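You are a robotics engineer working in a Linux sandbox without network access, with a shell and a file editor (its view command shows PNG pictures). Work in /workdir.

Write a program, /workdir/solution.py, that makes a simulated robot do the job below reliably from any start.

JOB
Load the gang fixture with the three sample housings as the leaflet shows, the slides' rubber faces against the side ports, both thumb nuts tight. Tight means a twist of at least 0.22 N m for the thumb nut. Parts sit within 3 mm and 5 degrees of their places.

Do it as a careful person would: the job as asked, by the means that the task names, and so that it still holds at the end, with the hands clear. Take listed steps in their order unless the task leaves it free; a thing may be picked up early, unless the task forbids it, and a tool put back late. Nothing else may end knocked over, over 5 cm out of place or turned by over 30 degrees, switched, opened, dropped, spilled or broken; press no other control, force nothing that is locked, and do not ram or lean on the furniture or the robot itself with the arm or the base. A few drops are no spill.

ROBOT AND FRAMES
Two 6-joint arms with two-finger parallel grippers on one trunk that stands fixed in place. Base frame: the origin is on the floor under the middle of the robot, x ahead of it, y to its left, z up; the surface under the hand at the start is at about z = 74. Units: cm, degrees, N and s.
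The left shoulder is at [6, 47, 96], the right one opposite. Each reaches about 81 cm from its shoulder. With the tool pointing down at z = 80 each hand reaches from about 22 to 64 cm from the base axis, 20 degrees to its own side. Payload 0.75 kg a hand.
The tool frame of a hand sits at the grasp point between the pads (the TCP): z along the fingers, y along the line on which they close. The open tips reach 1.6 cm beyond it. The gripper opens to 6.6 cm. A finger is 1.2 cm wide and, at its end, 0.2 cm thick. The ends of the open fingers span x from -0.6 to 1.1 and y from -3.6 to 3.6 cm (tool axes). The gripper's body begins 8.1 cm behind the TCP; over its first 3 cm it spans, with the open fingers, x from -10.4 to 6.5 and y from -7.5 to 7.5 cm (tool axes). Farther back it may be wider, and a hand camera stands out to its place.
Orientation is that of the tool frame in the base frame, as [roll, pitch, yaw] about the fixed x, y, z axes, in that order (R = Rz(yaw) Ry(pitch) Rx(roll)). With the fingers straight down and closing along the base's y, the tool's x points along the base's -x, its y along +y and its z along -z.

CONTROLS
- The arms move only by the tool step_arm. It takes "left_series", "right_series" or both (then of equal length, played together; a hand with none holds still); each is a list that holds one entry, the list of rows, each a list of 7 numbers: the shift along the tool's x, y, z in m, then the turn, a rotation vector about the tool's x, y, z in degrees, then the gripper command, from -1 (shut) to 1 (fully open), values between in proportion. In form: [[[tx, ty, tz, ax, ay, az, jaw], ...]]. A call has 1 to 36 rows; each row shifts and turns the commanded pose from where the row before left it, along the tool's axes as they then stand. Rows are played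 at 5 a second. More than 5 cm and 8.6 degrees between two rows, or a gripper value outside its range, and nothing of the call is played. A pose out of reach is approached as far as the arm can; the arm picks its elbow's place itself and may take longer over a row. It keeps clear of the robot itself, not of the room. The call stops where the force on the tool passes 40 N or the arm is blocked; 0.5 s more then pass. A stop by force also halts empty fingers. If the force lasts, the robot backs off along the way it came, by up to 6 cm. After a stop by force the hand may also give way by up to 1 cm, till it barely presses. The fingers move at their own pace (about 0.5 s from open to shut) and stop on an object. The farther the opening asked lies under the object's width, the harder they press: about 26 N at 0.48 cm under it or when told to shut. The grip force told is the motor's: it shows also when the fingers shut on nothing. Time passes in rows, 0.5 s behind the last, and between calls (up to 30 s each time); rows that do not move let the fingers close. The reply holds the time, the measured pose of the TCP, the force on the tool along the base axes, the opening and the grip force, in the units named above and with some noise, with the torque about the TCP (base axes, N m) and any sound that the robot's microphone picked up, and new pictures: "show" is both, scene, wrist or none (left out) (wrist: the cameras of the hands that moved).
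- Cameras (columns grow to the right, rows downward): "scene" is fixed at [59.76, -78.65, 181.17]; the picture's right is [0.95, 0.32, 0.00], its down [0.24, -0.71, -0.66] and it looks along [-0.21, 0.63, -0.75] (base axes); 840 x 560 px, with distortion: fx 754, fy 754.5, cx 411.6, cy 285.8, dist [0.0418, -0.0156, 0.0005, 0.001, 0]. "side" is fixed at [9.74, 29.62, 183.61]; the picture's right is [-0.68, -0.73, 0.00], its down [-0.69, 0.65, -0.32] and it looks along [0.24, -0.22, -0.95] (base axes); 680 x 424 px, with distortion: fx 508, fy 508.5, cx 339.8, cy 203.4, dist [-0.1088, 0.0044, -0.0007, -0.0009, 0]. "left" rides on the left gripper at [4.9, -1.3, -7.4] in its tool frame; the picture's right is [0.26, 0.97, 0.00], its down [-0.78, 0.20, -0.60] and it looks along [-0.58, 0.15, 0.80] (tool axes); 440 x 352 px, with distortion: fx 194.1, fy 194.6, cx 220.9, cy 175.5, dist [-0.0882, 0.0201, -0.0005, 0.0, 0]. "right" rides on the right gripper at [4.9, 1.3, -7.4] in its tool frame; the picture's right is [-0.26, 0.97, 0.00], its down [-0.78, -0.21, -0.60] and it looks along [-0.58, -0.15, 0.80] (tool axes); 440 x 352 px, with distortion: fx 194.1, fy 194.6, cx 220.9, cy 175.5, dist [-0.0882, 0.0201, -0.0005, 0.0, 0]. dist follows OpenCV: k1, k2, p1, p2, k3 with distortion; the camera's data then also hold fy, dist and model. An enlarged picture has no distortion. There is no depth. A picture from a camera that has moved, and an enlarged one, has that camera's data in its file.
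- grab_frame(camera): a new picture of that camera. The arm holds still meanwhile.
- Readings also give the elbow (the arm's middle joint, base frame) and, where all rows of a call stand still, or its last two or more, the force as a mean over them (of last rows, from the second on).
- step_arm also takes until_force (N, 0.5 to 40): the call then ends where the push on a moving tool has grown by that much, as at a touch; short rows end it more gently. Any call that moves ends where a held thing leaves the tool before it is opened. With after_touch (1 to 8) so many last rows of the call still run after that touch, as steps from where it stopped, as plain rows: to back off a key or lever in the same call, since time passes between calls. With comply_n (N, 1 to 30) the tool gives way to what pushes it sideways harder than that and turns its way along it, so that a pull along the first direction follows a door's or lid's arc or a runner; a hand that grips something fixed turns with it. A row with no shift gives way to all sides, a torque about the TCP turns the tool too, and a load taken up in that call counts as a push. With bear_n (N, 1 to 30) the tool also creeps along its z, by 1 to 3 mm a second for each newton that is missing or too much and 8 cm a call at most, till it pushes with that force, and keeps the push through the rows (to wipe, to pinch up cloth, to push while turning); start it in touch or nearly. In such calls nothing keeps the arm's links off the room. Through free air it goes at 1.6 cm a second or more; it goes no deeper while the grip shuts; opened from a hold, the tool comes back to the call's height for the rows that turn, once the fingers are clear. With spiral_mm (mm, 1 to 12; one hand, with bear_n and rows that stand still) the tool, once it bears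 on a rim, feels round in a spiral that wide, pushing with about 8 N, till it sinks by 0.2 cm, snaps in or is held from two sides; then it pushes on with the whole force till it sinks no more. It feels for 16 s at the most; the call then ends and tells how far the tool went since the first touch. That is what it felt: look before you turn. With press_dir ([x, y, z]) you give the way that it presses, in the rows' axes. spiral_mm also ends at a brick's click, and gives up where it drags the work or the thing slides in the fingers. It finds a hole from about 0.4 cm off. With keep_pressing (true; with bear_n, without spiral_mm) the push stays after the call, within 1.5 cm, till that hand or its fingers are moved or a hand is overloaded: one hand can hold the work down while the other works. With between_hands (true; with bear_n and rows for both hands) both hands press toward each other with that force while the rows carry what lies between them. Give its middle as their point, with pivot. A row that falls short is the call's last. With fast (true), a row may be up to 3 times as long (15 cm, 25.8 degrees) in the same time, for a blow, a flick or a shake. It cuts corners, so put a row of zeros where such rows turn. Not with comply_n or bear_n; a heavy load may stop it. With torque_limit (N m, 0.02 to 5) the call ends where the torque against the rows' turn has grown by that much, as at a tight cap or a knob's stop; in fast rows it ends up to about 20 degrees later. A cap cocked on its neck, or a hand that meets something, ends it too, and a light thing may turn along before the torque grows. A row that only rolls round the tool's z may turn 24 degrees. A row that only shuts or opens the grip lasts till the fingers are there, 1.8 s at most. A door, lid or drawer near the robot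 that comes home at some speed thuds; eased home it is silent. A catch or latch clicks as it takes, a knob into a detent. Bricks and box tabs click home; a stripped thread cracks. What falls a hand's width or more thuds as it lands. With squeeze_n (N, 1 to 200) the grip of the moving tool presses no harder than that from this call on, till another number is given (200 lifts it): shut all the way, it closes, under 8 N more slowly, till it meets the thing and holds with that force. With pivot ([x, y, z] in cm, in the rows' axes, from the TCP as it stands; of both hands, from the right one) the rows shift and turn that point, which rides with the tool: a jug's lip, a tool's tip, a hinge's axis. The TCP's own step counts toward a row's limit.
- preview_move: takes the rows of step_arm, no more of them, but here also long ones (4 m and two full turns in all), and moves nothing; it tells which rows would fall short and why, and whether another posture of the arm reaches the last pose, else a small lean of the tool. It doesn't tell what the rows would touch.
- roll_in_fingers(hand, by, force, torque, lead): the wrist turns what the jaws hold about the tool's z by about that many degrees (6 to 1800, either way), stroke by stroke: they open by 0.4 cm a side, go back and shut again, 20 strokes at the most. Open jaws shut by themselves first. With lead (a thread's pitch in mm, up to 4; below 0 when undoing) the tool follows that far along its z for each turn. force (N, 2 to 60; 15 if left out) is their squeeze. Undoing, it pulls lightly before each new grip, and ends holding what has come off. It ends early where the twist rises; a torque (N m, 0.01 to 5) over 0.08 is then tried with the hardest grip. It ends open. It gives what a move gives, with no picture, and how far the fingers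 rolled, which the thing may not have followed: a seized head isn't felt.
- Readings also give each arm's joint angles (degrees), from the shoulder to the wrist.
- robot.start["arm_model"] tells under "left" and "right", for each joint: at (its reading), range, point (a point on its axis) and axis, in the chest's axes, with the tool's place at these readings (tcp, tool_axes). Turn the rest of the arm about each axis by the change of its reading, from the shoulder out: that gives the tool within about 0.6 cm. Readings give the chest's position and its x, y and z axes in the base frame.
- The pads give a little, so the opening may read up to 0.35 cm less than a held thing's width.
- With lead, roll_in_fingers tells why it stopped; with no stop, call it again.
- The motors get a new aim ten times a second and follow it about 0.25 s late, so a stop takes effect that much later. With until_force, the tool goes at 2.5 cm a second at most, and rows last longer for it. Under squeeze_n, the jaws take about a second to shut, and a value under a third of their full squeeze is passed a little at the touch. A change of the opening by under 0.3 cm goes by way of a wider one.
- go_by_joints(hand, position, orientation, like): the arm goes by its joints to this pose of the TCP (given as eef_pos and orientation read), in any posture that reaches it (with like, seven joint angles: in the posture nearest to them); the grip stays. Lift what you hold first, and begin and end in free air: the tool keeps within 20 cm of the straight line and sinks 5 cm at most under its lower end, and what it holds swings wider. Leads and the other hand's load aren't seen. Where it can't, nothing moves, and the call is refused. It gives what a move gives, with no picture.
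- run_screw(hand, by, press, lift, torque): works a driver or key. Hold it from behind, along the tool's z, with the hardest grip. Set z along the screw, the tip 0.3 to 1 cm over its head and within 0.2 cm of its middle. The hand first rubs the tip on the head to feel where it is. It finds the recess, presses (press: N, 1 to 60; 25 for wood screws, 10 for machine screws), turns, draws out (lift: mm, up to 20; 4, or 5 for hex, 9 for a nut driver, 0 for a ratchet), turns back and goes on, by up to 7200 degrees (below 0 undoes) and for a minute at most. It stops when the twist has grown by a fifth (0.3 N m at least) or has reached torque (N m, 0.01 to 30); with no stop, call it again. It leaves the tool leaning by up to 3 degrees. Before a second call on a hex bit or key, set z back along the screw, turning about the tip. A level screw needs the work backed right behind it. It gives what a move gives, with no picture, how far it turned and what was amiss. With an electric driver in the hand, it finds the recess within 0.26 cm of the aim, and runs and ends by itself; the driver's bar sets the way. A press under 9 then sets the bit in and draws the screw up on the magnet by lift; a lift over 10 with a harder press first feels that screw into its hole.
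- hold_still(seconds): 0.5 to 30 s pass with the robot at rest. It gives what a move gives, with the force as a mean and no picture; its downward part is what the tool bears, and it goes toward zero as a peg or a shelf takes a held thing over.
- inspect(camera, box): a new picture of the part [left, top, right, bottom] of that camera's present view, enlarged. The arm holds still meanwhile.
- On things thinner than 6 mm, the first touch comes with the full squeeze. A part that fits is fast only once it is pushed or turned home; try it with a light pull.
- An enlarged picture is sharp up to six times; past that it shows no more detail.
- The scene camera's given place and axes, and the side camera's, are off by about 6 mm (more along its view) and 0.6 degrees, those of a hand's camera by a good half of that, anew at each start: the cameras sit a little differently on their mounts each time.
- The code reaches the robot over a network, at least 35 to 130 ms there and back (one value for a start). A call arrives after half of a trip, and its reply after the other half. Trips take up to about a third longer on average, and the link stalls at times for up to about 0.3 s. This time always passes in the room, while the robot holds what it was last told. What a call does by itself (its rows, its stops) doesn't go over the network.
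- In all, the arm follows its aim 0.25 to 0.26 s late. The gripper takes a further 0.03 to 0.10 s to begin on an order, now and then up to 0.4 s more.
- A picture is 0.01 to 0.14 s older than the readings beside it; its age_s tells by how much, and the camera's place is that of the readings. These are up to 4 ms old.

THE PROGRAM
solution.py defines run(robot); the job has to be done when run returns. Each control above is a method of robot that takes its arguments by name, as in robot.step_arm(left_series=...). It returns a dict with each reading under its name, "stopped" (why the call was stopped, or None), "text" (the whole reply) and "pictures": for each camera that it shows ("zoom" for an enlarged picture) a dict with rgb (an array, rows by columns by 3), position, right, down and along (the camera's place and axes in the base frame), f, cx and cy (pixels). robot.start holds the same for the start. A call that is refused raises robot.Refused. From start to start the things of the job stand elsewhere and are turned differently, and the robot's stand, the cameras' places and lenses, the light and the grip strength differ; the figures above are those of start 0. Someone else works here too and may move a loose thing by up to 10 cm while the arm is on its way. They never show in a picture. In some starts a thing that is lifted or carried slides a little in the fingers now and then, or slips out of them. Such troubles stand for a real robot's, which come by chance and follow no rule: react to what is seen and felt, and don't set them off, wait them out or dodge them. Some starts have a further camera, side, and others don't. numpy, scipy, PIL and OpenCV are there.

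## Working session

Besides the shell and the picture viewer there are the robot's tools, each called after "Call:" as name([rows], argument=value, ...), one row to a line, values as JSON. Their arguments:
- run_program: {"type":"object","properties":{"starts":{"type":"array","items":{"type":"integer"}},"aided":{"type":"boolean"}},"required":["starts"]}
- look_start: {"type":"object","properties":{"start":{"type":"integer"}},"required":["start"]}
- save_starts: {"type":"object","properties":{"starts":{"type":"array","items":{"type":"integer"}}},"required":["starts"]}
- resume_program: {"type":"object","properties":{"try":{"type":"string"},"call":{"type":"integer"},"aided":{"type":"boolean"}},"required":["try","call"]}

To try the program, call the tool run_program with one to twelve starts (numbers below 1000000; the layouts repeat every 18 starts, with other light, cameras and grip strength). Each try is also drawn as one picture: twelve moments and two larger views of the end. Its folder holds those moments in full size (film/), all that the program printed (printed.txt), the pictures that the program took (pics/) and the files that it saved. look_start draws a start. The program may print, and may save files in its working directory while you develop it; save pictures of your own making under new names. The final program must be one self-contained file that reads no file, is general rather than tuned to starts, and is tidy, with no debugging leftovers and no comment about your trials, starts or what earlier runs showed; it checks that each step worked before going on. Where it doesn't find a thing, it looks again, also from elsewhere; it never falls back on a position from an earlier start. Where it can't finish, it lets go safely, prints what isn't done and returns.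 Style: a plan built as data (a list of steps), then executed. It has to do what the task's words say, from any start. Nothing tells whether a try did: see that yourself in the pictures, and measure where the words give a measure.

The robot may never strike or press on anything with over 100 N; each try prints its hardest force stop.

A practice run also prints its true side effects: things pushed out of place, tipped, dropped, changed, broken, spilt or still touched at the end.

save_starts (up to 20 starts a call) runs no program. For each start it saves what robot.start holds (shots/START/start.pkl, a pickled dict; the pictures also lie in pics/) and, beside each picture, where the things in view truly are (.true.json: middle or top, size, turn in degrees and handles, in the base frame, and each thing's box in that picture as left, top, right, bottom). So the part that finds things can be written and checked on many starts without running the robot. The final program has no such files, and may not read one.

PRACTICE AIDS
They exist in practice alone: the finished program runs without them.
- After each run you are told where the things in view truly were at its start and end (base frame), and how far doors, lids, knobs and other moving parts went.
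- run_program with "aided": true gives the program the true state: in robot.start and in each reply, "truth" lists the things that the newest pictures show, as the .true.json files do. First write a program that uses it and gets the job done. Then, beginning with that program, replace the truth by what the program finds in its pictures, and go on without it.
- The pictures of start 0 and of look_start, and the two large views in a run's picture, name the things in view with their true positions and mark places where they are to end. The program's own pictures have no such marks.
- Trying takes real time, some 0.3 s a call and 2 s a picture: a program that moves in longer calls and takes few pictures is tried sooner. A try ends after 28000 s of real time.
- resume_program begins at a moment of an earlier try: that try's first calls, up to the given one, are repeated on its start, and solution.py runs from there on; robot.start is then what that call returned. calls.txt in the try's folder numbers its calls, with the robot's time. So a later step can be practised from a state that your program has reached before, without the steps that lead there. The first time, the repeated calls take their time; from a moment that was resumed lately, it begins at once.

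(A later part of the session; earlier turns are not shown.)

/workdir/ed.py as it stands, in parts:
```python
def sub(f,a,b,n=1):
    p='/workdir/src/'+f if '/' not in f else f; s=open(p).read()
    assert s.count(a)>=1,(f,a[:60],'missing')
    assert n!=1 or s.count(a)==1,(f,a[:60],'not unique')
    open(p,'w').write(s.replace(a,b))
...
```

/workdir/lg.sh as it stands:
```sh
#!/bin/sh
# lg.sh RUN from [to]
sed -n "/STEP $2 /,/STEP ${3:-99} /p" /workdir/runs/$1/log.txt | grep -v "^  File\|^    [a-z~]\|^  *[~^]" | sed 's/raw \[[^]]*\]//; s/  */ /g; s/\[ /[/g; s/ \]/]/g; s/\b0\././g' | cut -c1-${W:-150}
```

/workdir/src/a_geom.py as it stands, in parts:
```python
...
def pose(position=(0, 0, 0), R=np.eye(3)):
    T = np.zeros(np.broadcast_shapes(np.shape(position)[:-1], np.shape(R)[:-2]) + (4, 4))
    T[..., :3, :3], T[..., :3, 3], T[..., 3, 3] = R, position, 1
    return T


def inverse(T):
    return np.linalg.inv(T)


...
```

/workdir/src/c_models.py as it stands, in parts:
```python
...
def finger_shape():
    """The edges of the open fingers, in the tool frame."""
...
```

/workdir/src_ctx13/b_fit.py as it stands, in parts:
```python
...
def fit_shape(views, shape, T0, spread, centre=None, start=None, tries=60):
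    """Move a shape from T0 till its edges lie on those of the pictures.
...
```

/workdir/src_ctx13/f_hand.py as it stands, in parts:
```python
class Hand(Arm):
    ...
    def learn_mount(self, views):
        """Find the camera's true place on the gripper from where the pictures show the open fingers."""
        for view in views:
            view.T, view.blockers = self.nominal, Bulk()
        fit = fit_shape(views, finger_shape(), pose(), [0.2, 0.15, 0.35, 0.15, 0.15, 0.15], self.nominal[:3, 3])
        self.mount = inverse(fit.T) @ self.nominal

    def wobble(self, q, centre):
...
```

```bash
cd /workdir && cat > e6.py <<'EOF'
from ed import *
sub('f_hand.py','''        fit = fit_shape(views, finger_shape(), pose(), [0.2, 0.15, 0.35, 0.15, 0.15, 0.15], self.nominal[:3, 3])
        self.mount = inverse(fit.T) @ self.nominal
''','''        shifts = product((-0.75, -0.25, 0.25, 0.75), (-0.6, -0.2, 0.2, 0.6), (-0.8, 0, 0.8))
        fits = [fit_shape(views, finger_shape(), pose(), [0.3, 0.25, 0.45, 0.15, 0.15, 0.15], self.nominal[:3, 3], pose(shift))
                for shift in shifts]
        self.mount = inverse(max(fits, key=lambda fit: fit.merit).T) @ self.nominal
''')
EOF
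python3 e6.py; head -30 src/a_geom.py; W=150 ./lg.sh 042_start55 15 | head -80
```

```text
from copy import copy
from functools import cache, cached_property, partial
from operator import itemgetter

import cv2
import numpy as np
from scipy.spatial import ConvexHull, KDTree
from scipy.spatial.transform import Rotation

# ---------------------------------------------------------------- geometry

PIXEL_ORIGIN = 0.5
X, Y, UP = np.eye(3)


def turn(vector):
    """Rotation matrix of a rotation vector in degrees."""
    return cv2.Rodrigues(np.radians(np.asarray(vector, float)))[0]


def turn_of(R):
    """Rotation vector, in degrees, of a rotation matrix."""
    return np.degrees(cv2.Rodrigues(np.ascontiguousarray(R, float))[0].ravel())


def spin(axis, angle):
    """Rotation matrices about a coordinate axis."""
    i, j, angle = (axis + 1) % 3, (axis + 2) % 3, np.radians(angle)
    R = np.zeros(np.shape(angle) + (3, 3))
    R[..., axis, axis] = 1
STEP 15 load left nipple t 809.9 cpu 95.25 MB 310
 carry left nipple [-20.35 -6.9 .] to left nipple [-.97 9. 9.94] sweep None tilt 20 yaw 90 w 2.2 cost 1.38 t 741.3
 ends .1 .94 .74
 look 91 nipple 0 [.12 .03 .02 -.02 -. -.] .94 200 .21
 line up [-.13 -.18 -.04]
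 line up [.3 -.22 .18]
 line up [-.02 -.07 .15]
 width 2.06 2.2 [-.09 -.09 .17]
 TRUTH nipple centre [3.8 -20. 1.1] believed [-20.23 -6.87 1.87] foot -.1 yaw 9.0 tilt 90
 TRUTH nipple centre [-12.1 -37.7 1.8] believed [-20.23 -6.87 1.87] foot .0 yaw 54.0 tilt 0
 TRUTH nipple centre [-58.3 -14.3 -50.6] believed [-20.23 -6.87 1.87] foot -52.7 yaw 99.0 tilt 67
!! load: the left arm was stopped: stopped in row 8 (left hand): the held thing left the tool; the commanded pose is now the measured one t 836.1
!! a nipple has left the fingers t 837.3
 search nipple 8
 judge nipple [-13.56 -1.83 16.85] .0 .51 15.0
 judge nipple [-.93 8.95 9.85] .0 .3 6.58
 guesses nipple [.0, .0, .21, .0]
 search nipple 14
 judge nipple [-13.54 -1.64 17.4] .0 .44 36.02
 judge nipple [-1.05 9.41 9.83] .0 .31 20.83
 guesses nipple [.0, .0, .14, .01]
 search nipple 28
 judge nipple [-13.16 -1.43 17.38] .0 .23 54.65
 judge nipple [-.92 9.15 10.24] .0 .31 38.39
 guesses nipple [.0, .6, .16, .0, -.07, .01]
 judge nipple [3.52 -18.2 1.29] -.02 .8 84.26
 judge nipple [-.97 9. 9.94] .0 .0 .0
 guesses nipple [.0, .5, -.3]
 search nipple 99
 judge nipple [-13.16 -1.43 17.38] .0 .23 54.65
 judge nipple [-.92 9.15 10.24] .0 .31 38.39
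 guesses nipple [.0, .07, .18, .0, -.07, .01]
 TRUTH nipple centre [3.8 -20. 1.1] believed [-13.17 -1.55 18.94] foot -.1 yaw 9.0 tilt 90
 TRUTH nipple centre [-12.1 -37.7 1.8] believed [-13.17 -1.55 18.94] foot .0 yaw 54.0 tilt 0
 TRUTH nipple centre [-71.7 -4.1 -72.9] believed [-13.17 -1.55 18.94] foot -74.0 yaw 108.0 tilt 90
!! load: a nipple is not to be found t 964.5
 search nipple 8
 judge nipple [-12.85 -2.09 17.38] .0 .55 50.08
 judge nipple [-.98 9.11 10.12] .0 .42 15.17
 guesses nipple [.0, .0, .25, .12]
 search nipple 14
 judge nipple [-12.6 -1.86 16.67] .0 .55 66.95
 judge nipple [-.96 9.13 10.12] .0 .42 21.5
 guesses nipple [.0, .0, .25, .12]
 search nipple 28
 judge nipple [-12.48 -1.44 17.64] .0 .37 60.32
 judge nipple [-.95 9.43 10.08] .0 .37 42.19
 guesses nipple [.0, .6, .15, .0, .07, .07]
 judge nipple [4.28 -20.77 2.41] .42 .35 65.28
 judge nipple [-.97 9. 9.94] .0 .0 .0
 guesses nipple [.16, .48, -.3]
 search nipple 99
 judge nipple [-12.48 -1.44 17.64] .0 .37 60.32
 judge nipple [-.95 9.43 10.08] .0 .37 42.19
 guesses nipple [.0, .07, .21, .0, .07, .07]
 TRUTH nipple centre [3.8 -20. 1.1] believed [-13.17 -1.55 18.94] foot -.1 yaw 9.0 tilt 90
 TRUTH nipple centre [-12.1 -37.7 1.8] believed [-13.17 -1.55 18.94] foot .0 yaw 54.0 tilt 0
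 TRUTH nipple centre [-71.7 -4.1 -72.9] believed [-13.17 -1.55 18.94] foot -74.0 yaw 108.0 tilt 90
!! load: a nipple is not to be found t 1092.1
FAILED
```

```bash
cd /workdir && cat src/i_moves.py src/k_job.py
```

```text
# ---------------------------------------------------------------- seats, and the way of a thing to its seat

class Seat:
    """A place for a thing, on the fixture or on the thing in another seat.

    entry is how high the thing is when it begins to enter, and marks are its points that have to be in line then.
    lead is how far toward +x it had best go on the lower and on the upper part of its way down, and lean
    by how many degrees its foot is best swung that way for the last slot.
    """

    def __init__(self, name, kind, offset, entry, under=None, marks=((0, 0, 0),), lead=(0, 0), lean=0):
        self.name, self.kind, self.offset, self.entry, self.under = name, kind, pose(offset), entry, under
        self.marks, self.lead, self.lean = np.array(marks, float), lead, lean
        self.entered, self.thing = 1.9 if kind is SLIDE else min(0.77, entry - 0.05), None

    @property
    def T(self):
        if self.under is None:
            return self.offset
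        return (self.under.thing or self.under).T @ self.offset

    def way(self, tool, height):
        """The pose of the tool, given as it will be in the end, when the thing is still so high over its place."""
        tool = shifted(tool, np.interp(height, (4.5, 6.5), self.lead) * X + height * UP)
        lean = self.lean * np.interp(height, (0.6, 1.8, 3.2, 4.2), (0, -1, -1, 0))
        return twisted(tool, np.r_[0, 0, 0, lean * Y], apply(self.T, self.entry * UP))

    def next_nudge(self, nudge, height, attempt):
        """How far to aim off after a thing has stuck. A slide's height tells on what: side port, back wall or guides."""
        if self.kind is not SLIDE:
            return 0.12 * np.array([0 * X, X, -X, Y, -Y, 0 * X, 0 * X])[attempt]
        if height > 4.8:
            return nudge + 0.22 * np.sign(height - 6.9) * X
        return nudge * X + Y * (height > 3.2) * (-nudge[1] if nudge[1] > 0 else 0.25 - nudge[1])


def fixture_seats():
    seats = []
    for name, y in zip(("left", "middle", "right"), NESTS):
        nest = Seat(f"{name} housing", HOUSING, (-1.5, y, FLOOR), 1.75, marks=(-4 * X, 6 * X), lead=(-0.1, -0.1))
        port = Seat(f"{name} sleeve", SLEEVE, PORT - 0.84 * UP, 0.84, nest)
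        seats += [nest, Seat(f"{name} slide", SLIDE, (6.65, y, FLOOR), 8.95, lead=(-0.1, 0.1), lean=3), port,
                  Seat(f"{name} nipple", NIPPLE, 0.64 * UP, 1.21, port)]
    seats.append(Seat("bar", BAR, (PORT_X, 0, PLATE + 11.03), 2.25, marks=np.outer(STUDS, Y)))
    seats += [Seat(f"{name} nut", NUT, (PORT_X, y, STUD_TOP - 0.2), 0.2) for name, y in zip(("left", "right"), STUDS)]
    return {seat.name: seat for seat in seats}


class Stop:
    """Where a thing may be brought, a seat or a place on the table, and what its further way would cost.

    With a sweep, the thing is not let go of there, but drawn that far over the table as a rake.
    """

    def __init__(self, T, seat=None, onward=0.0, sweep=None):
        self.T, self.seat, self.onward, self.sweep = T, seat, onward, sweep
        self.rise = 0.7 + (seat.entry if seat else 2.5 * (T[2, 3] > 0.3))


def stop_costs(hand, kind, grips, stops, terrain):
    """The cost of each grip at each stop, with the thing turned in the best of its equal ways; the table's edge adds to it."""
    poses, rises = np.array([stop.T for stop in stops]), np.array([stop.rise for stop in stops])
    costs = grip_costs(hand, kind, grips, poses, rises, terrain).min(1)
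    swept = [k for k, stop in enumerate(stops) if stop.sweep is not None]
    for share in (0.5, 1) if swept else ():
        further = shifted(poses[swept], [share * stops[k].sweep for k in swept])
        costs[swept] = np.maximum(costs[swept], grip_costs(hand, kind, grips, further, rises[swept], terrain).min(1))
    topple = 4 * abs(poses[:, 0, 0]) * (kind is SLIDE)
    costs += 0.25 * np.maximum(TABLE_EDGE + 8 + topple - (poses @ np.r_[kind.shape.middle, 1])[:, 0], 0)[:, None]
    return np.where(np.outer([bool(stop.seat) for stop in stops], [grip.loose for grip in grips]), np.inf, costs)


def rake_stops(hands, thing, terrain, later):
    """Ways to push a thing over the table, with an upright slide, to or toward where it can be gripped now or later."""
    kind, middle, stops = thing.kind, thing.middle * (X + Y), []
    outline, foot = (thing.corners - middle) * (X + Y), grid([[-1, -2.6], [1.1, 2.7]], 0.4)
    ways = (circle(36) * np.arange(2, 27, 3)[:, None, None]).reshape(-1, 3)
    ways = ways[terrain.gaps(pose(middle + np.linspace(0 * ways, ways, 24)), 0.6 * outline, 0)[0].min(0) > -0.05]
    if not len(ways):
        return []
    rest, apart, outcomes = kind.rests[1] if kind is NIPPLE else shifted(thing.T, -middle), np.linalg.norm(ways[:, None] - ways, axis=2), []
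    for yaw in (0,) if kind.small and rest[2, 2] ** 2 > 0.9 else (0, 60, 120):
        ends = [Stop(T) for T in pose(middle + ways, rot_z(yaw)) @ rest]
        costs = np.min([stop_costs(hand, kind, kind.grips, ends, each).min(1) for hand in hands for each in (terrain, later)], 0)
        outcomes.append(np.minimum(costs, 6 + (np.minimum(costs, 99) + 0.7 * apart).min(1)))
    near = apart < np.minimum(3.3, 0.5 * np.linalg.norm(ways, axis=1, keepdims=True))
    for way, cost in zip(ways, near @ np.mean(outcomes, 0) / near.sum(1)):
        for skew, aside, flip in box_corners(both_ways(0, 10, 20), both_ways(0, 0.7, 1.3), (0, 180)):
            R = rot_z(heading(way) + skew)
            T = pose(middle + R @ [(outline @ R[:, 0]).min() - 1.3, aside, 0], R @ rot_z(flip))
            level = max(0.7, 0.12 - terrain.gaps(shifted(T, np.linspace(0 * way, way, 24)), foot, 0)[0].min())
            adrift = abs(0.7 * np.radians(skew) * norm(way) + aside)
            if adrift < 2 and level < min(PLATE + 0.3, thing.corners[:, 2].max() - 0.5):
                onward = 2 * cost + 0.15 * norm(way) + abs(aside) + adrift ** 2 + 4 * (level - 0.7)
                stops.append(Stop(shifted(T, level * UP), onward=onward, sweep=way + 0.7 * unit(way)))
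    return sorted(stops, key=lambda stop: stop.onward)[:900]


def table_stops(kind, things, terrain):
    """Free places for such things to stand upright, or, if one of them does not, also to lie on their side."""
    fallen = any(thing.T[2, 2] < 0.9 for thing in things)
    rests = kind.rests[:1] + [rest for rest in kind.rests[1:3] if fallen and abs(rest[2, 2]) < 0.5]
    return [Stop(T) for rest in rests for T in free_places(kind, rest, terrain, 900 // max(len(kind.symmetries), 2))]


def rate_stops(hands, kind, goals, relays, terrain):
    """Work out what it costs to get from each relay stop, by further ones if need be, to one of the goals."""
    stops = goals + relays
    costs = np.hstack([stop_costs(hand, kind, kind.grips, stops, terrain) for hand in hands])
    tolls = np.array([6 + 2 * (kind is SLIDE and not stop.seat) for stop in relays])
    onward = np.r_[[stop.onward for stop in goals], tolls * np.inf]
    for _ in range(3):
        onward[len(goals):] = tolls + (costs + (costs + onward[:, None]).min(0)).min(1)[len(goals):]
    for stop, cost in zip(stops, onward):
        stop.onward = cost
    return [stop for stop in stops if np.isfinite(stop.onward)]


class Carry:
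    """The easiest way for a hand to bring a thing to one of these stops."""

    def __init__(self, hand, thing, stops, terrain):
        self.hand, self.thing, self.cost, kind = hand, thing, np.inf, thing.kind
        if thing.held is None:
            costs = partial(grip_costs, hand, kind, poses=[thing.T], rises=[Stop(thing.T, thing.seat).rise], terrain=terrain)
            grips, first = kind.grips, costs(kind.grips)[0]
            if np.isinf(first).all() and thing.mishaps < 3 and not thing.seat:
                grips, first = kind.odd_grips, costs(kind.odd_grips)[0]
            first += np.random.default_rng(thing.mishaps).uniform(0, thing.mishaps, first.shape)
        else:
            grips, first = [thing.grip], np.array([[0 if hand.load is thing else np.inf]])
        usable = [g for g in np.argsort(first.min(0))[:len(kind.grips)] if np.isfinite(first[:, g]).any()]
        if usable and stops:
            costs = stop_costs(hand, kind, [grips[g].settled for g in usable], stops, terrain)
            costs += first.min(0)[usable] + [[stop.onward] for stop in stops]
            stop, g = np.unravel_index(costs.argmin(), costs.shape)
            self.cost, self.stop, self.grip = costs.min(), stops[stop], grips[usable[g]]
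            self.pick = thing.T @ kind.symmetries[first[:, usable[g]].argmin()] @ self.grip.T
            last = grip_costs(hand, kind, [self.grip.settled], [self.stop.T], [self.stop.rise], terrain)
            self.target = self.stop.T @ kind.symmetries[last.argmin()]


# ---------------------------------------------------------------- the job

ORDER = [HOUSING, SLIDE, SLEEVE, NIPPLE, BAR, NUT]


class Loader(Handler):
    """Does the steps of the job. A step that meets with trouble can be begun again."""

    def __init__(self, robot):
        super().__init__(robot)
        self.robot, self.seats, self.due = robot, fixture_seats(), []

    def loads(self):
        return [hand.load for hand in self.hands if hand.load]

    def easiest(self, things, stops):
        """The easiest carry of one of these things to one of these stops; None if there is none."""
        terrains = [self.terrain([thing]) for thing in things]
        carries = [Carry(hand, thing, stops, terrain) for thing, terrain in zip(things, terrains) for hand in self.hands]
        return min((carry for carry in carries if np.isfinite(carry.cost)), key=lambda carry: carry.cost, default=None)

    def plan_carry(self, things, goals):
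        """The first carry on the easiest way of one of these things to one of the goals."""
        kind, seat = things[0].kind, goals[0].seat
        carry = self.easiest(things, goals)
        if carry and carry.cost < 9 + goals[0].onward:
            return carry
        spare = [Stop(other.T, other) for other in self.seats.values()
                 if seat and not kind.small and other.kind is kind and other is not seat and not other.thing]
        for group in [things] + [[thing] for thing in things if len(things) > 1]:
            terrain = self.terrain(group if len(group) == 1 else ())
            carry = self.easiest(group, rate_stops(self.hands, kind, goals, spare + table_stops(kind, group, terrain), terrain))
            if carry:
                return carry
        return None

    def move(self, carry):
        log("   carry", carry.hand.side, carry.thing.kind.name, carry.thing.T[:3, 3], "to", carry.stop.seat and carry.stop.seat.name, carry.target[:3, 3], "sweep", carry.stop.sweep, "tilt", round(angle_between(carry.grip.T[:3, 2], -UP)), "yaw", round(heading(carry.grip.T[:3, 1])), "w", carry.grip.width, "cost", float(carry.cost), "t", carry.hand.reply["t"])
        if carry.thing.held is None:
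            self.pick(carry)
        self.put(carry)

    def terrain_at_turn(self, thing):
        """What will stand in the way when it is a thing's turn to be loaded."""
        before = ORDER[:ORDER.index(thing.kind)]
        loaded = sum((seat.kind.shape.bulk.at(seat.T) for seat in self.seats.values() if seat.kind in before), self.room())
        return Terrain(self.bulk([thing] + [other for other in self.things if other.kind in before]) + loaded)

    def set_out(self, thing):
        """Put a thing on the table where it is easy to take to a seat; says whether there is a way to."""
        goals = [Stop(seat.T, seat) for seat in self.seats.values() if seat.kind is thing.kind]
        places = table_stops(thing.kind, [thing], self.terrain([thing]))
        rated = rate_stops(self.hands, thing.kind, goals, places, self.terrain_at_turn(thing))
        carry = self.easiest([thing], rated[len(goals):])
        if carry:
            self.move(carry)
        return bool(carry)

    def rake(self, thing):
        """Push a thing that no hand can grip to where one can; says whether there is a way to."""
        goals = rake_stops(self.hands, thing, self.terrain([thing]), self.terrain_at_turn(thing)) if thing.kind.size < 12 else []
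        slides = [slide for slide in self.all(SLIDE) if slide is not thing and slide.T[2, 2] > 0.9]
        slides = [slide for slide in slides if not slide.seat] or slides
        for _ in range(4):
            carry = self.plan_carry(slides, goals) if goals and slides else None
            if carry is None:
                return False
            slides, thing.missing = [carry.thing], carry.stop.sweep is not None
            self.move(carry)
            if thing.missing:
                thing.T, thing.mishaps = shifted(thing.T, carry.stop.sweep), 0
                self.recover()
                return True
        return False

    def fetch(self, *kinds):
        """Set out, within easy reach, those things that the loaded fixture would be in the way of."""
        things = self.loads() + [thing for kind in kinds for thing in self.all(kind) if thing.held is None]
        for thing in things * 5:
            if thing in things:
                later = self.terrain_at_turn(thing)
                cost = min(stop_costs(hand, thing.kind, thing.kind.grips, [Stop(thing.T)], later).min() for hand in self.hands)
                if thing.held is None and cost < (2.2 if thing.kind is BAR else 5) or self.set_out(thing):
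                    things.remove(thing)
                else:
                    self.rake(thing)

    def stand_up(self, slide):
        """Stand a fallen slide on the table, and see where its rubber is."""
        for _ in range(4):
            if slide.held is None and abs(slide.T[2, 2]) > 0.9:
                return self.look_for_rubber(slide)
            carry = self.plan_carry([slide], [Stop(T) for T in free_places(SLIDE, pose(), self.terrain([slide]), 400)])
            if carry is None:
                break
            self.move(carry)
        raise Trouble("no way to stand a slide up")

    def fill(self, seat):
        """Bring a thing to a seat, or, if none can be gripped, at least within reach."""
        things = self.loads() or [thing for thing in self.all(seat.kind) if not (thing.seat and thing.seat.thing is thing)]
        if things[0].kind is not seat.kind:
            return self.set_out(things[0])
        for thing in things:
            if thing.kind is SLIDE and thing.surety < Thing.SURE:
                self.stand_up(thing)
        for _ in range(5):
            carry = self.plan_carry(things, [Stop(seat.T, seat)])
            if carry is None:
                if any(self.rake(thing) for thing in things if thing.held is None):
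                    return
                if self.loads():
                    raise Trouble(f"no way to put the {seat.kind.name} down")
                raise min(things, key=lambda thing: thing.T[2, 2]).lost("cannot be gripped where it seems to be")
            things = [carry.thing]
            self.move(carry)
            if seat.thing:
                return

    def load(self, name):
        """Fill the seat of that name, after any earlier one that has been emptied."""
        if self.seats[name] not in self.due:
            self.due.append(self.seats[name])
        for _ in range(6):
            empty = [seat for seat in self.due if not seat.thing]
            if not empty:
                return
            self.fill(empty[0])
        raise Trouble(f"the {name} is not in its seat")

    def tighten(self, name):
        """Turn a nut till it has taken the full torque in a slow stroke."""
        self.load(name)
        nut = self.seats[name].thing
        hand, angle = nut.wrench.hand, 110
        hand.opening = hand.OPEN
        self.hover(hand, nut.wrench.tool, 4.0)
        while (free := self.turn_nut(nut, angle)) or angle > 110:
            angle = 2 * Wrench.SPAN if free else 110
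            if nut.wrench.turns > 12:
                raise nut.lost("does not get tight")
        self.leave_nut(nut)
        if nut.wrench.turns < 4:
            raise Trouble(f"the {name} binds")

    def calibrate_hand(self, number):
        self.calibrate(self.hands[number])

    def park(self):
        for hand in self.hands:
            self.travel_alone(hand, hand.rest)

    def back_off(self, hand):
        """Let go of what is not the hand's load, and rise clear of all things."""
        hand.relax()
        if hand.load and not hand.holds():
            hand.load.T = hand.tool @ hand.load.held
            print(hand.load.lost("has left the fingers"))
            hand.load = None
        if not hand.load and hand.opening == 0:
            hand.set_opening(min(hand.width + PLAY, hand.OPEN))
        gap = self.terrain([hand.load]).gaps(hand.tool, hand.outline(), 1)[0]
        if gap < 1:
            self.rise(hand, hand.tool, min(max(-gap, 1.5), 10))

    def recover(self):
        for hand in self.hands:
            self.back_off(hand)
        for thing in self.things:
            if thing.missing:
                for load in self.loads():
                    self.set_out(load)
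                seats = [seat for seat in self.due if seat.kind is thing.kind and not seat.thing]
                self.search(thing, seats)
                for seat in seats:
                    off = thing.T[:3, 3] - seat.T[:3, 3]
                    if norm(off[:2]) < 1 and off[2] > -1.4:
                        thing.seat, seat.thing = seat, (thing if thing.wrench and off[2] < 0 else None)

    def do(self, step, *arguments):
        """Do a step of the plan, and say whether it worked in the end."""
        troubles = 0
        while troubles < 11:
            try:
                if troubles:
                    self.recover()
                step(self, *arguments)
                return True
            except (Trouble, self.robot.Refused) as trouble:
                print(f"{step.__name__}: {trouble}")
                troubles += getattr(trouble, "weight", 1)
        return False

    def give_up(self):
        """Put down what the hands hold, and take them out of the way."""
        for thing in self.loads():
            carry = self.easiest([thing], table_stops(thing.kind, [thing], self.terrain([thing])))
            if carry:
                self.hover(carry.hand, carry.target @ inverse(thing.held), 4.0)
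                self.set_down(carry.hand, carry.target)
        self.park()


PLAN = [
    (Loader.calibrate_hand, 0), (Loader.calibrate_hand, 1), (Loader.survey,),
    (Loader.fetch, BAR), (Loader.fetch, SLEEVE, NIPPLE), (Loader.fetch, NUT),
    *[(Loader.load, f"{place} housing") for place in ("right", "middle", "left")],
    *[(Loader.load, f"{place} slide") for place in ("middle", "left", "right")],
    *[(Loader.load, f"{place} sleeve") for place in ("left", "middle", "right")],
    *[(Loader.load, f"{place} nipple") for place in ("left", "middle", "right")],
    (Loader.load, "bar"), (Loader.load, "right nut"), (Loader.load, "left nut"),
    *[(Loader.tighten, f"{place} nut") for place in ("left", "right", "left", "right")],
    (Loader.park,),
]


def run(robot):
    loader = Loader(robot)
    for number, step in enumerate(PLAN):
        if not loader.do(*step):
            for thing in loader.things:
                thing.missing = False
            loader.do(Loader.give_up)
            print("Not done:", "; ".join(" ".join([step.__name__, *map(str, what)]) for step, *what in PLAN[number:]))
            return
    print("The fixture is loaded and both nuts are tight.")
```

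```bash
cd /workdir && sed -i 's/^from operator import itemgetter/from itertools import product\nfrom operator import itemgetter/' src/a_geom.py && W=150 ./lg.sh 042_start65 19 | head -90
```

```text
STEP 19 load right nut t 1458.5 cpu 196.52 MB 349
 carry left nut [-9.06 35.5 .] to None [-19. -2.5 .] sweep None tilt 10 yaw 90 w 3.28 cost 13.01 t 1458.5
 ends .1 .83 .55
 look 184 nut 0 [-.02 .02 -.31 -.01 .03 -.] .79 203 6.8
 short .2 2.3
 line up [.38 -.08 .08]
 line up [-.02 .02 -.16]
 width 3.29 3.28 [-.06 -.02 -.12]
 look 185 nut 0 [.08 -.05 -.01 .02 .01 .] .79 191 .62
 line up [-.06 -.05 .12]
 set down [-.02 -.03 .04]
 look 186 nut 0 [.09 -.01 -.03 -. . -.] .75 183 .15
 TRUTH nut centre [-19. -2.5 .9] believed [-18.91 -2.51 .87] foot .0 yaw 114.0 tilt 0
 carry right nut [-18.91 -2.51 -.03] to right nut [-1.03 -15.5 14.48] sweep None tilt 3 yaw 90 w 3.28 cost 5.15 t 1397.0
 look 187 nut 0 [-.03 .13 -.03 . -.01 -.] .74 181 .25
 short .19 2.3
 line up [-.06 .05 -.]
 width 3.27 3.28 [-.07 .15 .06]
 look 188 nut 0 [-.13 .15 .02 . -.06 .04] .8 185 6.31
 look 189 fixture 0 [-.01 .08 .08 .05 .01 -.08] .92 201 .99
 line up [.03 .06 .59]
 short .3 -1.2
 line up [-.15 .05 .09]
 short 1.74 .4
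 line up [.02 .05 -.01]
 insert .9 [-.04 -.02 .06] [-2.5, -1.0, 8.0]
 stroke 159.3 .44 [-.89 -15.26 16.52] .13 3.23 None
 thread .6 [-.43 -.14 .09] -5.9
 TRUTH nut centre [-1. -15.5 15.4] believed [-2.44 -16.36 19.36] foot 14.5 yaw 75.0 tilt 0
 TRUTH nut centre [-17.3 32.7 .9] believed [-2.44 -16.36 19.36] foot .0 yaw -128.0 tilt 0
!! load: the right arm was stopped: stopped in row 4 (right hand): the force on the tool passed its limit at 40 N (the readings are from after the sto
!! load: the right arm was stopped: stopped in row 4 (right hand): the held thing left the tool; the commanded pose is now the measured one t 1543.0
!! a nut has left the fingers t 1544.9
 search nut 8
 judge nut [-.4 -15.11 20.13] -.0 .54 27.25
 judge nut [-.98 -15.4 14.41] .48 .88 35.73
 guesses nut [.0, .0, .24, 1.03]
 judge nut [-.98 -15.4 14.41] .0 .0 .0
 judge nut [-1.03 -15.5 14.48] .0 .0 .0
 guesses nut [.0, -.3, -.3]
 search nut 14
 candidate nut [-1.91 -5.33 3.03] 0 81 .64 .58 22.28 .71 True
 candidate nut [-1.96 -5.34 3.03] 0 -91 .64 .62 23.83 .75 True
 judge nut [-.46 -15.11 20.08] .0 .36 52.75
 judge nut [-.98 -15.46 14.53] .43 .91 164.33
 guesses nut [.0, .75, .06, 1.04]
 judge nut [-.85 -15.57 14.44] .0 .75 45.97
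 judge nut [-.88 -15.57 14.43] .0 .81 46.09
 guesses nut [.0, .45, .51]
 judge nut [-2.38 -5.49 2.69] -.02 .36 34.44
 judge nut [-1.03 -15.5 14.48] .0 .0 .0
 guesses nut [.0, .06, -.3]
 search nut 28
 candidate nut [.65 5.36 3.02] 0 84 .64 .67 25.75 .8 True
 judge nut [-.42 -14.83 20.01] .0 .38 65.12
 judge nut [-.98 -15.52 14.55] .39 .69 134.98
 guesses nut [.0, .8, .08, .81]
 judge nut [-.98 -15.52 14.55] -.02 .0 .0
 judge nut [-1.03 -15.5 14.48] -.01 .0 .0
 guesses nut [.0, -.3, -.3]
 judge nut [.83 5.97 3.26] -.0 .94 17.53
 judge nut [-1.03 -15.5 14.48] .0 .0 .0
 guesses nut [.0, .64, -.3]
 search nut 99
 candidate nut [.68 5.38 3.02] 0 90 .61 .63 27.33 .75 True
 judge nut [-.42 -14.83 20.01] .0 .38 65.12
 judge nut [-.98 -15.52 14.55] .39 .69 134.98
 guesses nut [.1, .75, .08, .81]
 judge nut [-.84 -15.54 14.78] .0 .86 38.0
 judge nut [-.91 -15.48 14.51] .0 .69 41.0
 guesses nut [.0, .56, .39]
 judge nut [.47 6.05 3.06] .0 .52 33.74
 judge nut [-1.03 -15.5 14.48] .0 .0 .0
 guesses nut [.0, .22, -.3]
 TRUTH nut centre [-1. -15.5 15.4] believed [-.7 -15.07 20.29] foot 14.5 yaw 75.0 tilt 0
 TRUTH nut centre [-17.3 32.7 .9] believed [-.7 -15.07 20.29] foot .0 yaw -128.0 tilt 0
!! load: a nut is not to be found t 1704.8
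 search nut 8
 candidate nut [-2.78 -20.68 1.41] 1 0 .46 .56 24.7 .7 True
 judge nut [-.65 -15.03 19.4] .0 .0 .0
 judge nut [-.88 -15.39 14.48] .32 .84 33.83
 guesses nut [.3, .7, -.3, .94]
 judge nut [-1. -15.63 14.37] .04 .71 179.46
 judge nut [-.99 -15.63 14.37] .04 .69 175.59
 guesses nut [.0, .43, .41]
 judge nut [-1.86 -20.02 .69] .06 .42 34.36
 judge nut [-1.03 -15.5 14.48] .0 .0 .0
 guesses nut [.16, .14, -.3]
 search nut 14
 candidate nut [-4.47 -5.26 3.04] 0 -94 .5 .63 30.08 .72 True
```

```bash
cd /workdir && cat src/j_skills.py
```

```text
# ---------------------------------------------------------------- picking up and putting down

# How far off a thing may lie, as a twist: first as a rule, then after a mishap.
ON_TABLE = [(0.3, 0.3, 0.12, 0.25, 0.25, 2), (0.8, 0.8, 0.2, 0.5, 0.5, 6)]
IN_FINGERS = [(0.15, 0.08, 0.15, 0.3, 0.4, 0.8), (0.5, 0.15, 0.5, 1.2, 1.0, 1.6)]
JUST_PUT = [(0.2, 0.2, 0.15, 0.7, 0.7, 1.5), (0.5, 0.3, 0.5, 4, 7, 2)]
IN_SLOT = [(0.2, 0.2, 0.2, 0.5, 0.6, 1), (0.3, 0.3, 1.5, 0.8, 1.5, 1)]
ON_FIXTURE = [(0.15, 0.15, 0.1, 0.2, 0.2, 0.25), (0.4, 0.4, 0.25, 0.25, 0.25, 0.3)]


def above(hand, T, height, spare=0.5):
    """A tool pose above T, drawn in toward the shoulder where the joints haven't so many degrees to spare."""
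    inward, shifts = unit((apply(hand.base(), hand.shoulder) - T[:3, 3]) * (X + Y)), np.arange(0, 6, 0.3)
    poses = shifted(T, height * UP + np.outer(shifts, inward))
    left = hand.joints(poses)[1]
    return poses[(10 * np.minimum(left, 0.5) + np.minimum(left, spare) - 3 * shifts).argmax()]


def displacement(kind, A, B):
    """How far, in cm and degrees, a thing in pose B lies from pose A."""
    turns = [norm(turn_of(R.T @ B[:3, :3])) for R in (A @ kind.symmetries)[:, :3, :3]]
    angle = angle_between(A[:3, 2], B[:3, 2]) if len(turns) > 2 else min(turns)
    return norm(apply(A, kind.shape.middle) - apply(B, kind.shape.middle)), angle


class Wrench:
    """A hand as it stands to turn one nut: with its fingertips clear of the bar, and its wrist turned back."""

    LEVEL, SPAN, TORQUE = STUD_TOP + 0.58, 165, 0.3

    def __init__(self, hand, tool):
        self.hand, self.turns = hand, 0.0
        self.tool = tool @ pose(R=rot_z(-self.SPAN - hand.joints(tool)[0][5]))

    def stroke(self, end):
        """Turn the wrist to this reading; says whether it got there before the torque rose."""
        hand, begin = self.hand, self.hand.q[5]
        try:
            hand.roll(end, 36, torque_limit=self.TORQUE)
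        except Trouble:
            if "torque" not in hand.reply["stopped"]:
                raise
        self.turns += (hand.q[5] - begin) / 360
        log("      stroke", hand.q[5] - begin, self.turns, hand.tool[:3, 3], hand.reply[hand.side + "_ft_torque"][2], hand.width, hand.reply["stopped"] and "STOP")
        return not hand.reply["stopped"]


class Handler(Bench):
    """Picks things up and puts them down, by sight."""

    def close_up(self, hand, points):
        """A new picture, enlarged on these points."""
        view = hand.snap((points[:, None] + box_corners(*[(-0.5, 0.5)] * 3)).reshape(-1, 3))
        view.focus = (points.min(0) + points.max(0)) / 2
        if hand.load:
            hand.load.T = hand.tool @ hand.load.held
        return view

    def right_way_round(self, thing, view, expected):
        """The pose expected of a small thing or, if the pictures so far speak against that, the one turned end over end."""
        shape = thing.kind.shape
        radii = np.linalg.norm(shape.corners[:, :2], axis=1)
        poses = expected, expected @ end_over(2 * shape.corners[radii > 0.97 * radii.max(), 2].mean())
        this, other = (fit_shape([view], shape, T, [0.3, 0.3, 0.3, 3, 3, 3], tries=100).share for T in poses)
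        log("      ends", thing.surety, this, other)
        evidence = thing.surety + (this - other) * (max(this, other) > 0.5)
        thing.surety = abs(evidence)
        return poses[int(evidence < 0)]

    def locate(self, thing, view, spreads, expected, shape=None):
        """The fit of a thing in a picture, near to the pose expected; None if there is no good one."""
        centre, axes, hunt, sure = view.focus, np.eye(6), hunt_shape, 0.73
        self.expose([view], [thing])
        if thing.kind.small and thing.surety < Thing.SURE:
            expected = self.right_way_round(thing, view, expected)
        if thing.held is not None:
            tool = view.hand.tool
            centre, axes, hunt = apply(tool, thing.grip.pad), np.kron(np.eye(2), tool[:3, :3]), partial(swing_shape, axis=tool[:3, 1])
            sure += thing.kind is SLIDE
        near, *far = [axes * np.square(deviations) @ axes.T for deviations in spreads]
        task = [view], shape or thing.kind.shape, expected
        fit = fit_shape(*task, near, centre, tries=100).tempered(view)
        log("      look", view.number, thing.kind.name, 0, twist_between(expected, fit.T, centre), fit.share, int(fit.count), float(fit.surprise()))
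        if far and (fit.share < sure or fit.surprise() > 10):
            other = hunt(*task, *far, centre).tempered(view)
            log("      look", view.number, thing.kind.name, 1, twist_between(expected, other.T, centre), other.share, int(other.count), float(other.surprise()))
            if other.merit > fit.merit + (max(0.08 * fit.count, 14) if fit.surprise() < 10 else -0.04 * fit.count):
                fit = other
        view.fitted = thing.kind.name, expected, fit.T, view.blockers
        if len(thing.kind.symmetries) > 2:
            fit.T = fit.T @ pose(R=rot_z(-heading((inverse(expected) @ fit.T)[:, 0])))
        if fit.share > max(0.45, thing.kind.small * (0.62 - 0.05 * thing.blurs)) and fit.count > 20:
            return fit
        thing.blurs += 1
        return None

    def confirm(self, hand, thing):
        """See exactly where a thing lies."""
        seen = self.locate(thing, self.close_up(hand, thing.corners), ON_TABLE, thing.T)
        if not seen:
            raise thing.lost("is not where it was")
        turned, thing.T = seen.T[:3, 2] @ thing.T[:3, 2] < 0, seen.T
        if turned:
            raise Trouble(f"a {thing.kind.name} lies the other way round")

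    def hover(self, hand, T, height):
        """Go to above a pose, with the elbow well bent: the camera's place is known best so."""
        self.travel(hand, hand.joints(above(hand, T, height, 11))[0])

    def rise(self, hand, T, clear):
        """Go straight up from T till clear, and some way on."""
        hand.glide(shifted(T, clear * UP), np.zeros(3), 1.2)
        hand.glide(above(hand, T, clear + 2.5, 9), np.zeros(3), 2.0)

    def line_up(self, hand, T, marks, tolerance):
        """Bring these points of the tool to where they lie in pose T. Sticky joints follow best on the way down."""
        tip = marks.mean(0)
        for _ in range(5):
            hand.glide(above(hand, T, 1.0), tip, 1.2)
            hand.sink(T, tip)
            misses = hand.miss(T, marks)
            log("      line up", misses.ravel())
            if np.linalg.norm(misses[:, :2], axis=1).max() < tolerance and abs(misses[:, 2].mean()) < 0.2 + tolerance / 2:
                break

    def pick(self, carry):
        """Grip a thing and lift it."""
        hand, thing, grip = carry.hand, carry.thing, carry.grip
        thing.T, hand.opening = carry.pick @ inverse(grip.T), grip.width + PLAY
        height = max(4.5, thing.corners[:, 2].max() + 3 - carry.pick[2, 3])
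        self.hover(hand, carry.pick, height)
        self.confirm(hand, thing)
        tool, aside, thing.mishaps = thing.T @ grip.T, grip.standoff * thing.T[:3, 2], thing.mishaps + 1
        if norm(hand.miss(tool, grip.pad)[:2] + aside[:2]) > 0.4:
            hand.glide(above(hand, shifted(tool, aside), height - 1.5), grip.pad, 1.5)
        self.line_up(hand, shifted(tool, aside), grip.pad[None], 0.22)
        if grip.standoff:
            hand.glide(tool, grip.pad, 0.3, free=False)
        hand.set_opening(0.0)
        log("      width", hand.width, grip.width, hand.miss(tool, grip.pad))
        if abs(hand.width - grip.width + 0.1) > 0.4:
            hand.set_opening(grip.width + PLAY)
            raise thing.lost("was missed")
        clear = Stop(thing.T, thing.seat).rise
        if thing.seat:
            thing.seat.thing = thing.seat = None
        hand.load, thing.grip, thing.mishaps = thing, grip.settled, 0
        thing.held = shifted(inverse(thing.grip.T), hand.miss(tool, grip.pad) @ hand.tool[:3, :3] * [1, 0, 1])
        self.rise(hand, tool, clear)

    def check_hold(self, hand, leeway=1.0):
        """See how the thing lies in the fingers. Unless that is about as planned, the way on has to be planned anew."""
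        thing = hand.load
        thing.T = hand.tool @ thing.held
        if not hand.holds():
            raise Trouble(f"the fingers have shut on the {thing.kind.name}")
        view = self.close_up(hand, thing.corners)
        seen = self.locate(thing, view, IN_FINGERS, thing.T)
        if seen:
            thing.T, thing.held = seen.T, inverse(hand.tool) @ seen.T
            off, angle = displacement(thing.kind, inverse(thing.grip.T), thing.held)
            if off > 0.55 * leeway or angle > 5 * leeway:
                thing.grip = thing.grip.changed(inverse(thing.held), angle > 12)
                raise Trouble(f"the {thing.kind.name} has slid in the fingers")
        elif not thing.grip.loose:
            thing.grip = thing.grip.changed(thing.grip.T, True)
            raise Trouble(f"the {thing.kind.name} is not seen in the fingers")

    def look_at_seat(self, hand, seat, error):
        """A picture of a seat, and how the hand's reckoning displaces things there: as given, unless it shows that."""
        size = 3.0 if seat.under or seat.kind is NUT else 9.0
        view = self.close_up(hand, (apply(seat.T, seat.marks)[:, None] + box_corners(*[(-size, size)] * 2, (0, size))).reshape(-1, 3))
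        seen = self.locate(self.things[0], view, ON_FIXTURE, pose())
        error = seen.T if seen and seen.count > 45 else error
        if seat.under:
            base = seat.under.thing
            seen = self.locate(base, view, ON_FIXTURE[:1], error @ base.T, PORT_RIM if base.kind is HOUSING else None)
            error = seen.T @ inverse(base.T) if seen and seen.count > 45 else error
        return view, error

    def lower(self, hand, seat, tool, tip):
        """Lower the hand toward this pose, a little at a time, as far as it goes; gives the height that is left."""
        height, step, unloaded = -hand.miss(tool, tip)[2], 0.9, hand.upthrust
        while height > 0.1 and step < 1.8:
            level, last = seat.way(tool, height), height
            if norm(hand.miss(level, tip)) > 0.17 and step < 1 and not (seat.lean and height < 3.2):
                hand.glide(level, tip, 0.6, free=False)
                log("      trim", hand.miss(tool, tip))
            hand.glide(seat.way(tool, max(height, 0.5) - step), tip, 0.6, free=height > 5.5)
            height = -hand.miss(tool, tip)[2]
            log("      insert", step, hand.miss(tool, tip), hand.reply[hand.side + "_contact_force"])
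            step = 0.9 if height < last - 0.2 else step + 0.4
            if hand.upthrust > unloaded + 4.5 and (step > 1 or height < seat.entered):
                break
        return height

    def rub(self, hand, seat, tool, tip):
        """Go round in widening circles with a light push, till the thing sinks in; gives the height that is left."""
        for offset in np.vstack([radius * circle(6) for radius in (0.3, 0.55, 0.8, 0.8)]):
            height = -hand.miss(tool, tip)[2]
            log("      rub", offset, hand.miss(tool, tip), hand.reply[hand.side + "_contact_force"])
            if height <= seat.entered:
                break
            hand.glide(shifted(tool, offset + (height - 0.4) * UP), tip, 0.3, free=False)
        return self.lower(hand, seat, tool, tip)

    def insert(self, hand, seat, target):
        """Lower the thing in the hand into its seat at this pose; gives the height at which it stuck, if any.

        A slide that sticks at its last and narrowest slot is lifted a little and tried with other turns.
        """
        thing = hand.load
        tool, marks = target @ inverse(thing.held), apply(thing.held, seat.marks)
        tip = marks.mean(0)
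        if norm(hand.miss(tool, tip)[:2]) > 0.6:
            hand.glide(above(hand, tool, seat.entry + 2.9), tip, 1.5)
        self.line_up(hand, seat.way(tool, seat.entry + 0.35), marks, 0.1 + 0.05 * (len(marks) > 1))
        height = self.lower(hand, seat, tool, tip)
        for lean, yaw in ((0.7, 1.7), (1.4, -1.7), (2.1, 3.4), (2.8, -3.4)):
            if seat.lean and seat.entered < height < 3.2:
                log("      peck", lean, yaw)
                turned = twisted(tool, np.r_[0, 0, 0, 0, -lean, yaw], apply(target, seat.entry * UP))
                hand.glide(seat.way(turned, 3.3), tip, 0.6, free=False)
                height = self.lower(hand, seat, turned, tip)
        if seat.kind is BAR and height > seat.entered:
            height = self.rub(hand, seat, tool, tip)
        if height <= seat.entered:
            return None
        hand.relax()
        self.rise(hand, tool, seat.entry + 0.7)
        return height

    def let_go(self, hand):
        thing = hand.load
        hand.relax()
        hand.set_opening(thing.grip.width + PLAY)
        thing.T, thing.held, hand.load = hand.tool @ thing.held, None, None
        self.rise(hand, hand.tool, max(2.0, thing.corners[:, 2].max() + 0.5 - hand.tool[2, 3]))

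    def set_down(self, hand, target):
        """Put the thing in the hand on the table, and see where it rests. The place counts as blocked unless it gets there."""
        thing = hand.load
        tool, foot = target @ inverse(thing.held), thing.held[:3, 3]
        self.things.append(Thing(BLOCKED, pose(apply(target, thing.kind.shape.middle) * (X + Y))))
        self.line_up(hand, shifted(tool, 0.5 * UP), foot[None], 0.5)
        for depth in (0.15, 0.45, 0.8):
            hand.glide(shifted(tool, -depth * UP), foot, 0.4, free=False)
            log("      set down", hand.miss(tool, foot))
            if hand.miss(tool, foot)[2] > -0.15:
                break
        if hand.miss(tool, foot)[2] < -0.6:
            raise Trouble(f"the {thing.kind.name} has met something")
        self.things.pop()
        self.let_go(hand)
        thing.T = target
        self.confirm(hand, thing)

    def sweep(self, hand, stop):
        """Lower the slide in the hand to just over the table, and draw it along."""
        tool, foot = stop.T @ inverse(hand.load.held), hand.load.held[:3, 3]
        self.line_up(hand, shifted(tool, 3.3 * UP), foot[None], 0.3)
        hand.sink(tool, foot)
        for share in (0.3, 0.65, 1):
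            hand.glide(shifted(tool, share * stop.sweep), foot, 0.35)
            log("      sweep", hand.miss(shifted(tool, share * stop.sweep), foot))
        hand.glide(shifted(tool, stop.sweep - 0.6 * unit(stop.sweep)), foot, 0.35)
        self.rise(hand, hand.tool, 3.5)

    def check_seated(self, hand, thing, seat, target, error):
        """See whether a thing that was let go of sits in its seat; in doubt, with a second look."""
        hand.set_opening(hand.OPEN)
        for look in range(2):
            if look:
                self.hover(hand, hand.tool, 3.0)
            thing.T, thing.seat = target, seat
            view, error = self.look_at_seat(hand, seat, error)
            if thing.kind is SLIDE:
                view = self.close_up(hand, apply(target, box_corners((-1, 1), (-2.5, 2.5), (7, 13.5))))
            seen = self.locate(thing, view, IN_SLOT if thing.kind is SLIDE else JUST_PUT, error @ target)
            if seen:
                thing.T = inverse(error) @ seen.T
                off, angle = displacement(thing.kind, target, thing.T)
                log("      put off", off, angle)
                if off < 0.3 + 0.05 * seat.entry and angle < min(5, 45 / thing.kind.size):
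                    thing.T, thing.surety, seat.thing = seat.T, Thing.SURE, thing
                    return
        if not seen:
            raise thing.lost("is not where it was put")

    def peek(self, hand, tool):
        """How far a hand must stand back from over a seat to see it past the small thing that it holds."""
        back, ray = -unit(tool[:3, 0] * (X + Y)), tool[:3, :3] @ (hand.load.held - hand.mount)[:3, 3]
        return back * max(0, 3.0 + 3.5 * (ray @ back) / ray[2]) * hand.load.kind.small

    def put(self, carry):
        """Bring the thing in the hand to its stop."""
        hand, thing, stop, seat = carry.hand, carry.thing, carry.stop, carry.stop.seat
        nudge = np.zeros(3)
        for attempt in range(7):
            tool = carry.target @ inverse(thing.held)
            back = self.peek(hand, tool) * bool(seat)
            self.hover(hand, shifted(tool, back), stop.rise + 2.8)
            self.check_hold(hand)
            if seat is None:
                return self.set_down(hand, carry.target) if stop.sweep is None else self.sweep(hand, stop)
            error = self.look_at_seat(hand, seat, pose())[1]
            target = shifted(error @ carry.target, nudge)
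            height = self.insert(hand, seat, target)
            if height:
                nudge = seat.next_nudge(nudge, height, attempt)
            elif seat.kind is not NUT:
                if seat.kind is SLIDE:
                    self.check_hold(hand, 2.5)
                self.let_go(hand)
                return self.check_seated(hand, thing, seat, carry.target, error)
            elif self.start_thread(hand, seat, target):
                return self.run_down(thing)
        thing.grip.cost += 4
        thing.grip = thing.grip.changed(thing.grip.T, True)
        raise Trouble(f"the {seat.name} does not go in")

    def start_thread(self, hand, seat, target):
        """Press the nut in the hand on its stud and turn it; says whether it has stayed down on the thread."""
        nut, tool, begin = hand.load, target @ inverse(hand.load.held), hand.aim[5]
        nut.wrench = Wrench(hand, pose(target[:3, 3] * (X + Y) + Wrench.LEVEL * UP, tool[:3, :3]) @ pose(-nut.grip.pad))
        for press in (0.6, 1.1, 1.6):
            hand.relax(press)
            nut.wrench.turns = 0.0
            nut.wrench.stroke(Wrench.SPAN)
            miss = hand.miss(tool, nut.held[:3, 3])
            log("      thread", press, miss, hand.upthrust)
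            if norm(miss[:2]) > 0.42:
                break
            if miss[2] > -0.2:
                hand.relax()
                nut.T, nut.held, hand.load, nut.seat, seat.thing = seat.T, None, None, seat, nut
                return True
            hand.roll(begin - 10, 16)
        hand.relax()
        self.rise(hand, tool, 1.0)
        return False

    def run_down(self, nut):
        """Turn a nut most of the way down its stud."""
        while nut.wrench.turns < 4.4:
            if not self.turn_nut(nut, 2 * Wrench.SPAN):
                raise Trouble(f"the {nut.seat.name} binds")
        self.leave_nut(nut)

    def turn_nut(self, nut, angle):
        """Grip a nut anew and turn it; says whether it went all that way."""
        wrench, hand = nut.wrench, nut.wrench.hand
        hand.set_opening(hand.OPEN)
        hand.roll(-Wrench.SPAN, 16)
        for change in (0, -0.3, -0.3, 0.9):
            wrench.tool = shifted(wrench.tool, change * UP)
            tool = shifted(wrench.tool, -0.035 * min(wrench.turns, 7) * UP)
            for _ in range(4):
                miss = hand.miss(tool, nut.grip.pad)
                if norm(miss[:2]) < 0.22 and abs(miss[2]) < 0.24:
                    break
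                self.line_up(hand, tool, nut.grip.pad[None], 0.22)
            hand.set_opening(0.0)
            if abs(hand.width - nut.grip.width) < 0.4:
                return wrench.stroke(angle - Wrench.SPAN)
            log("      nut width", hand.width, miss)
            hand.set_opening(hand.OPEN)
        raise nut.lost("is not on its stud")

    def leave_nut(self, nut):
        hand = nut.wrench.hand
        hand.set_opening(hand.OPEN)
        self.rise(hand, hand.tool, 2.0)
```

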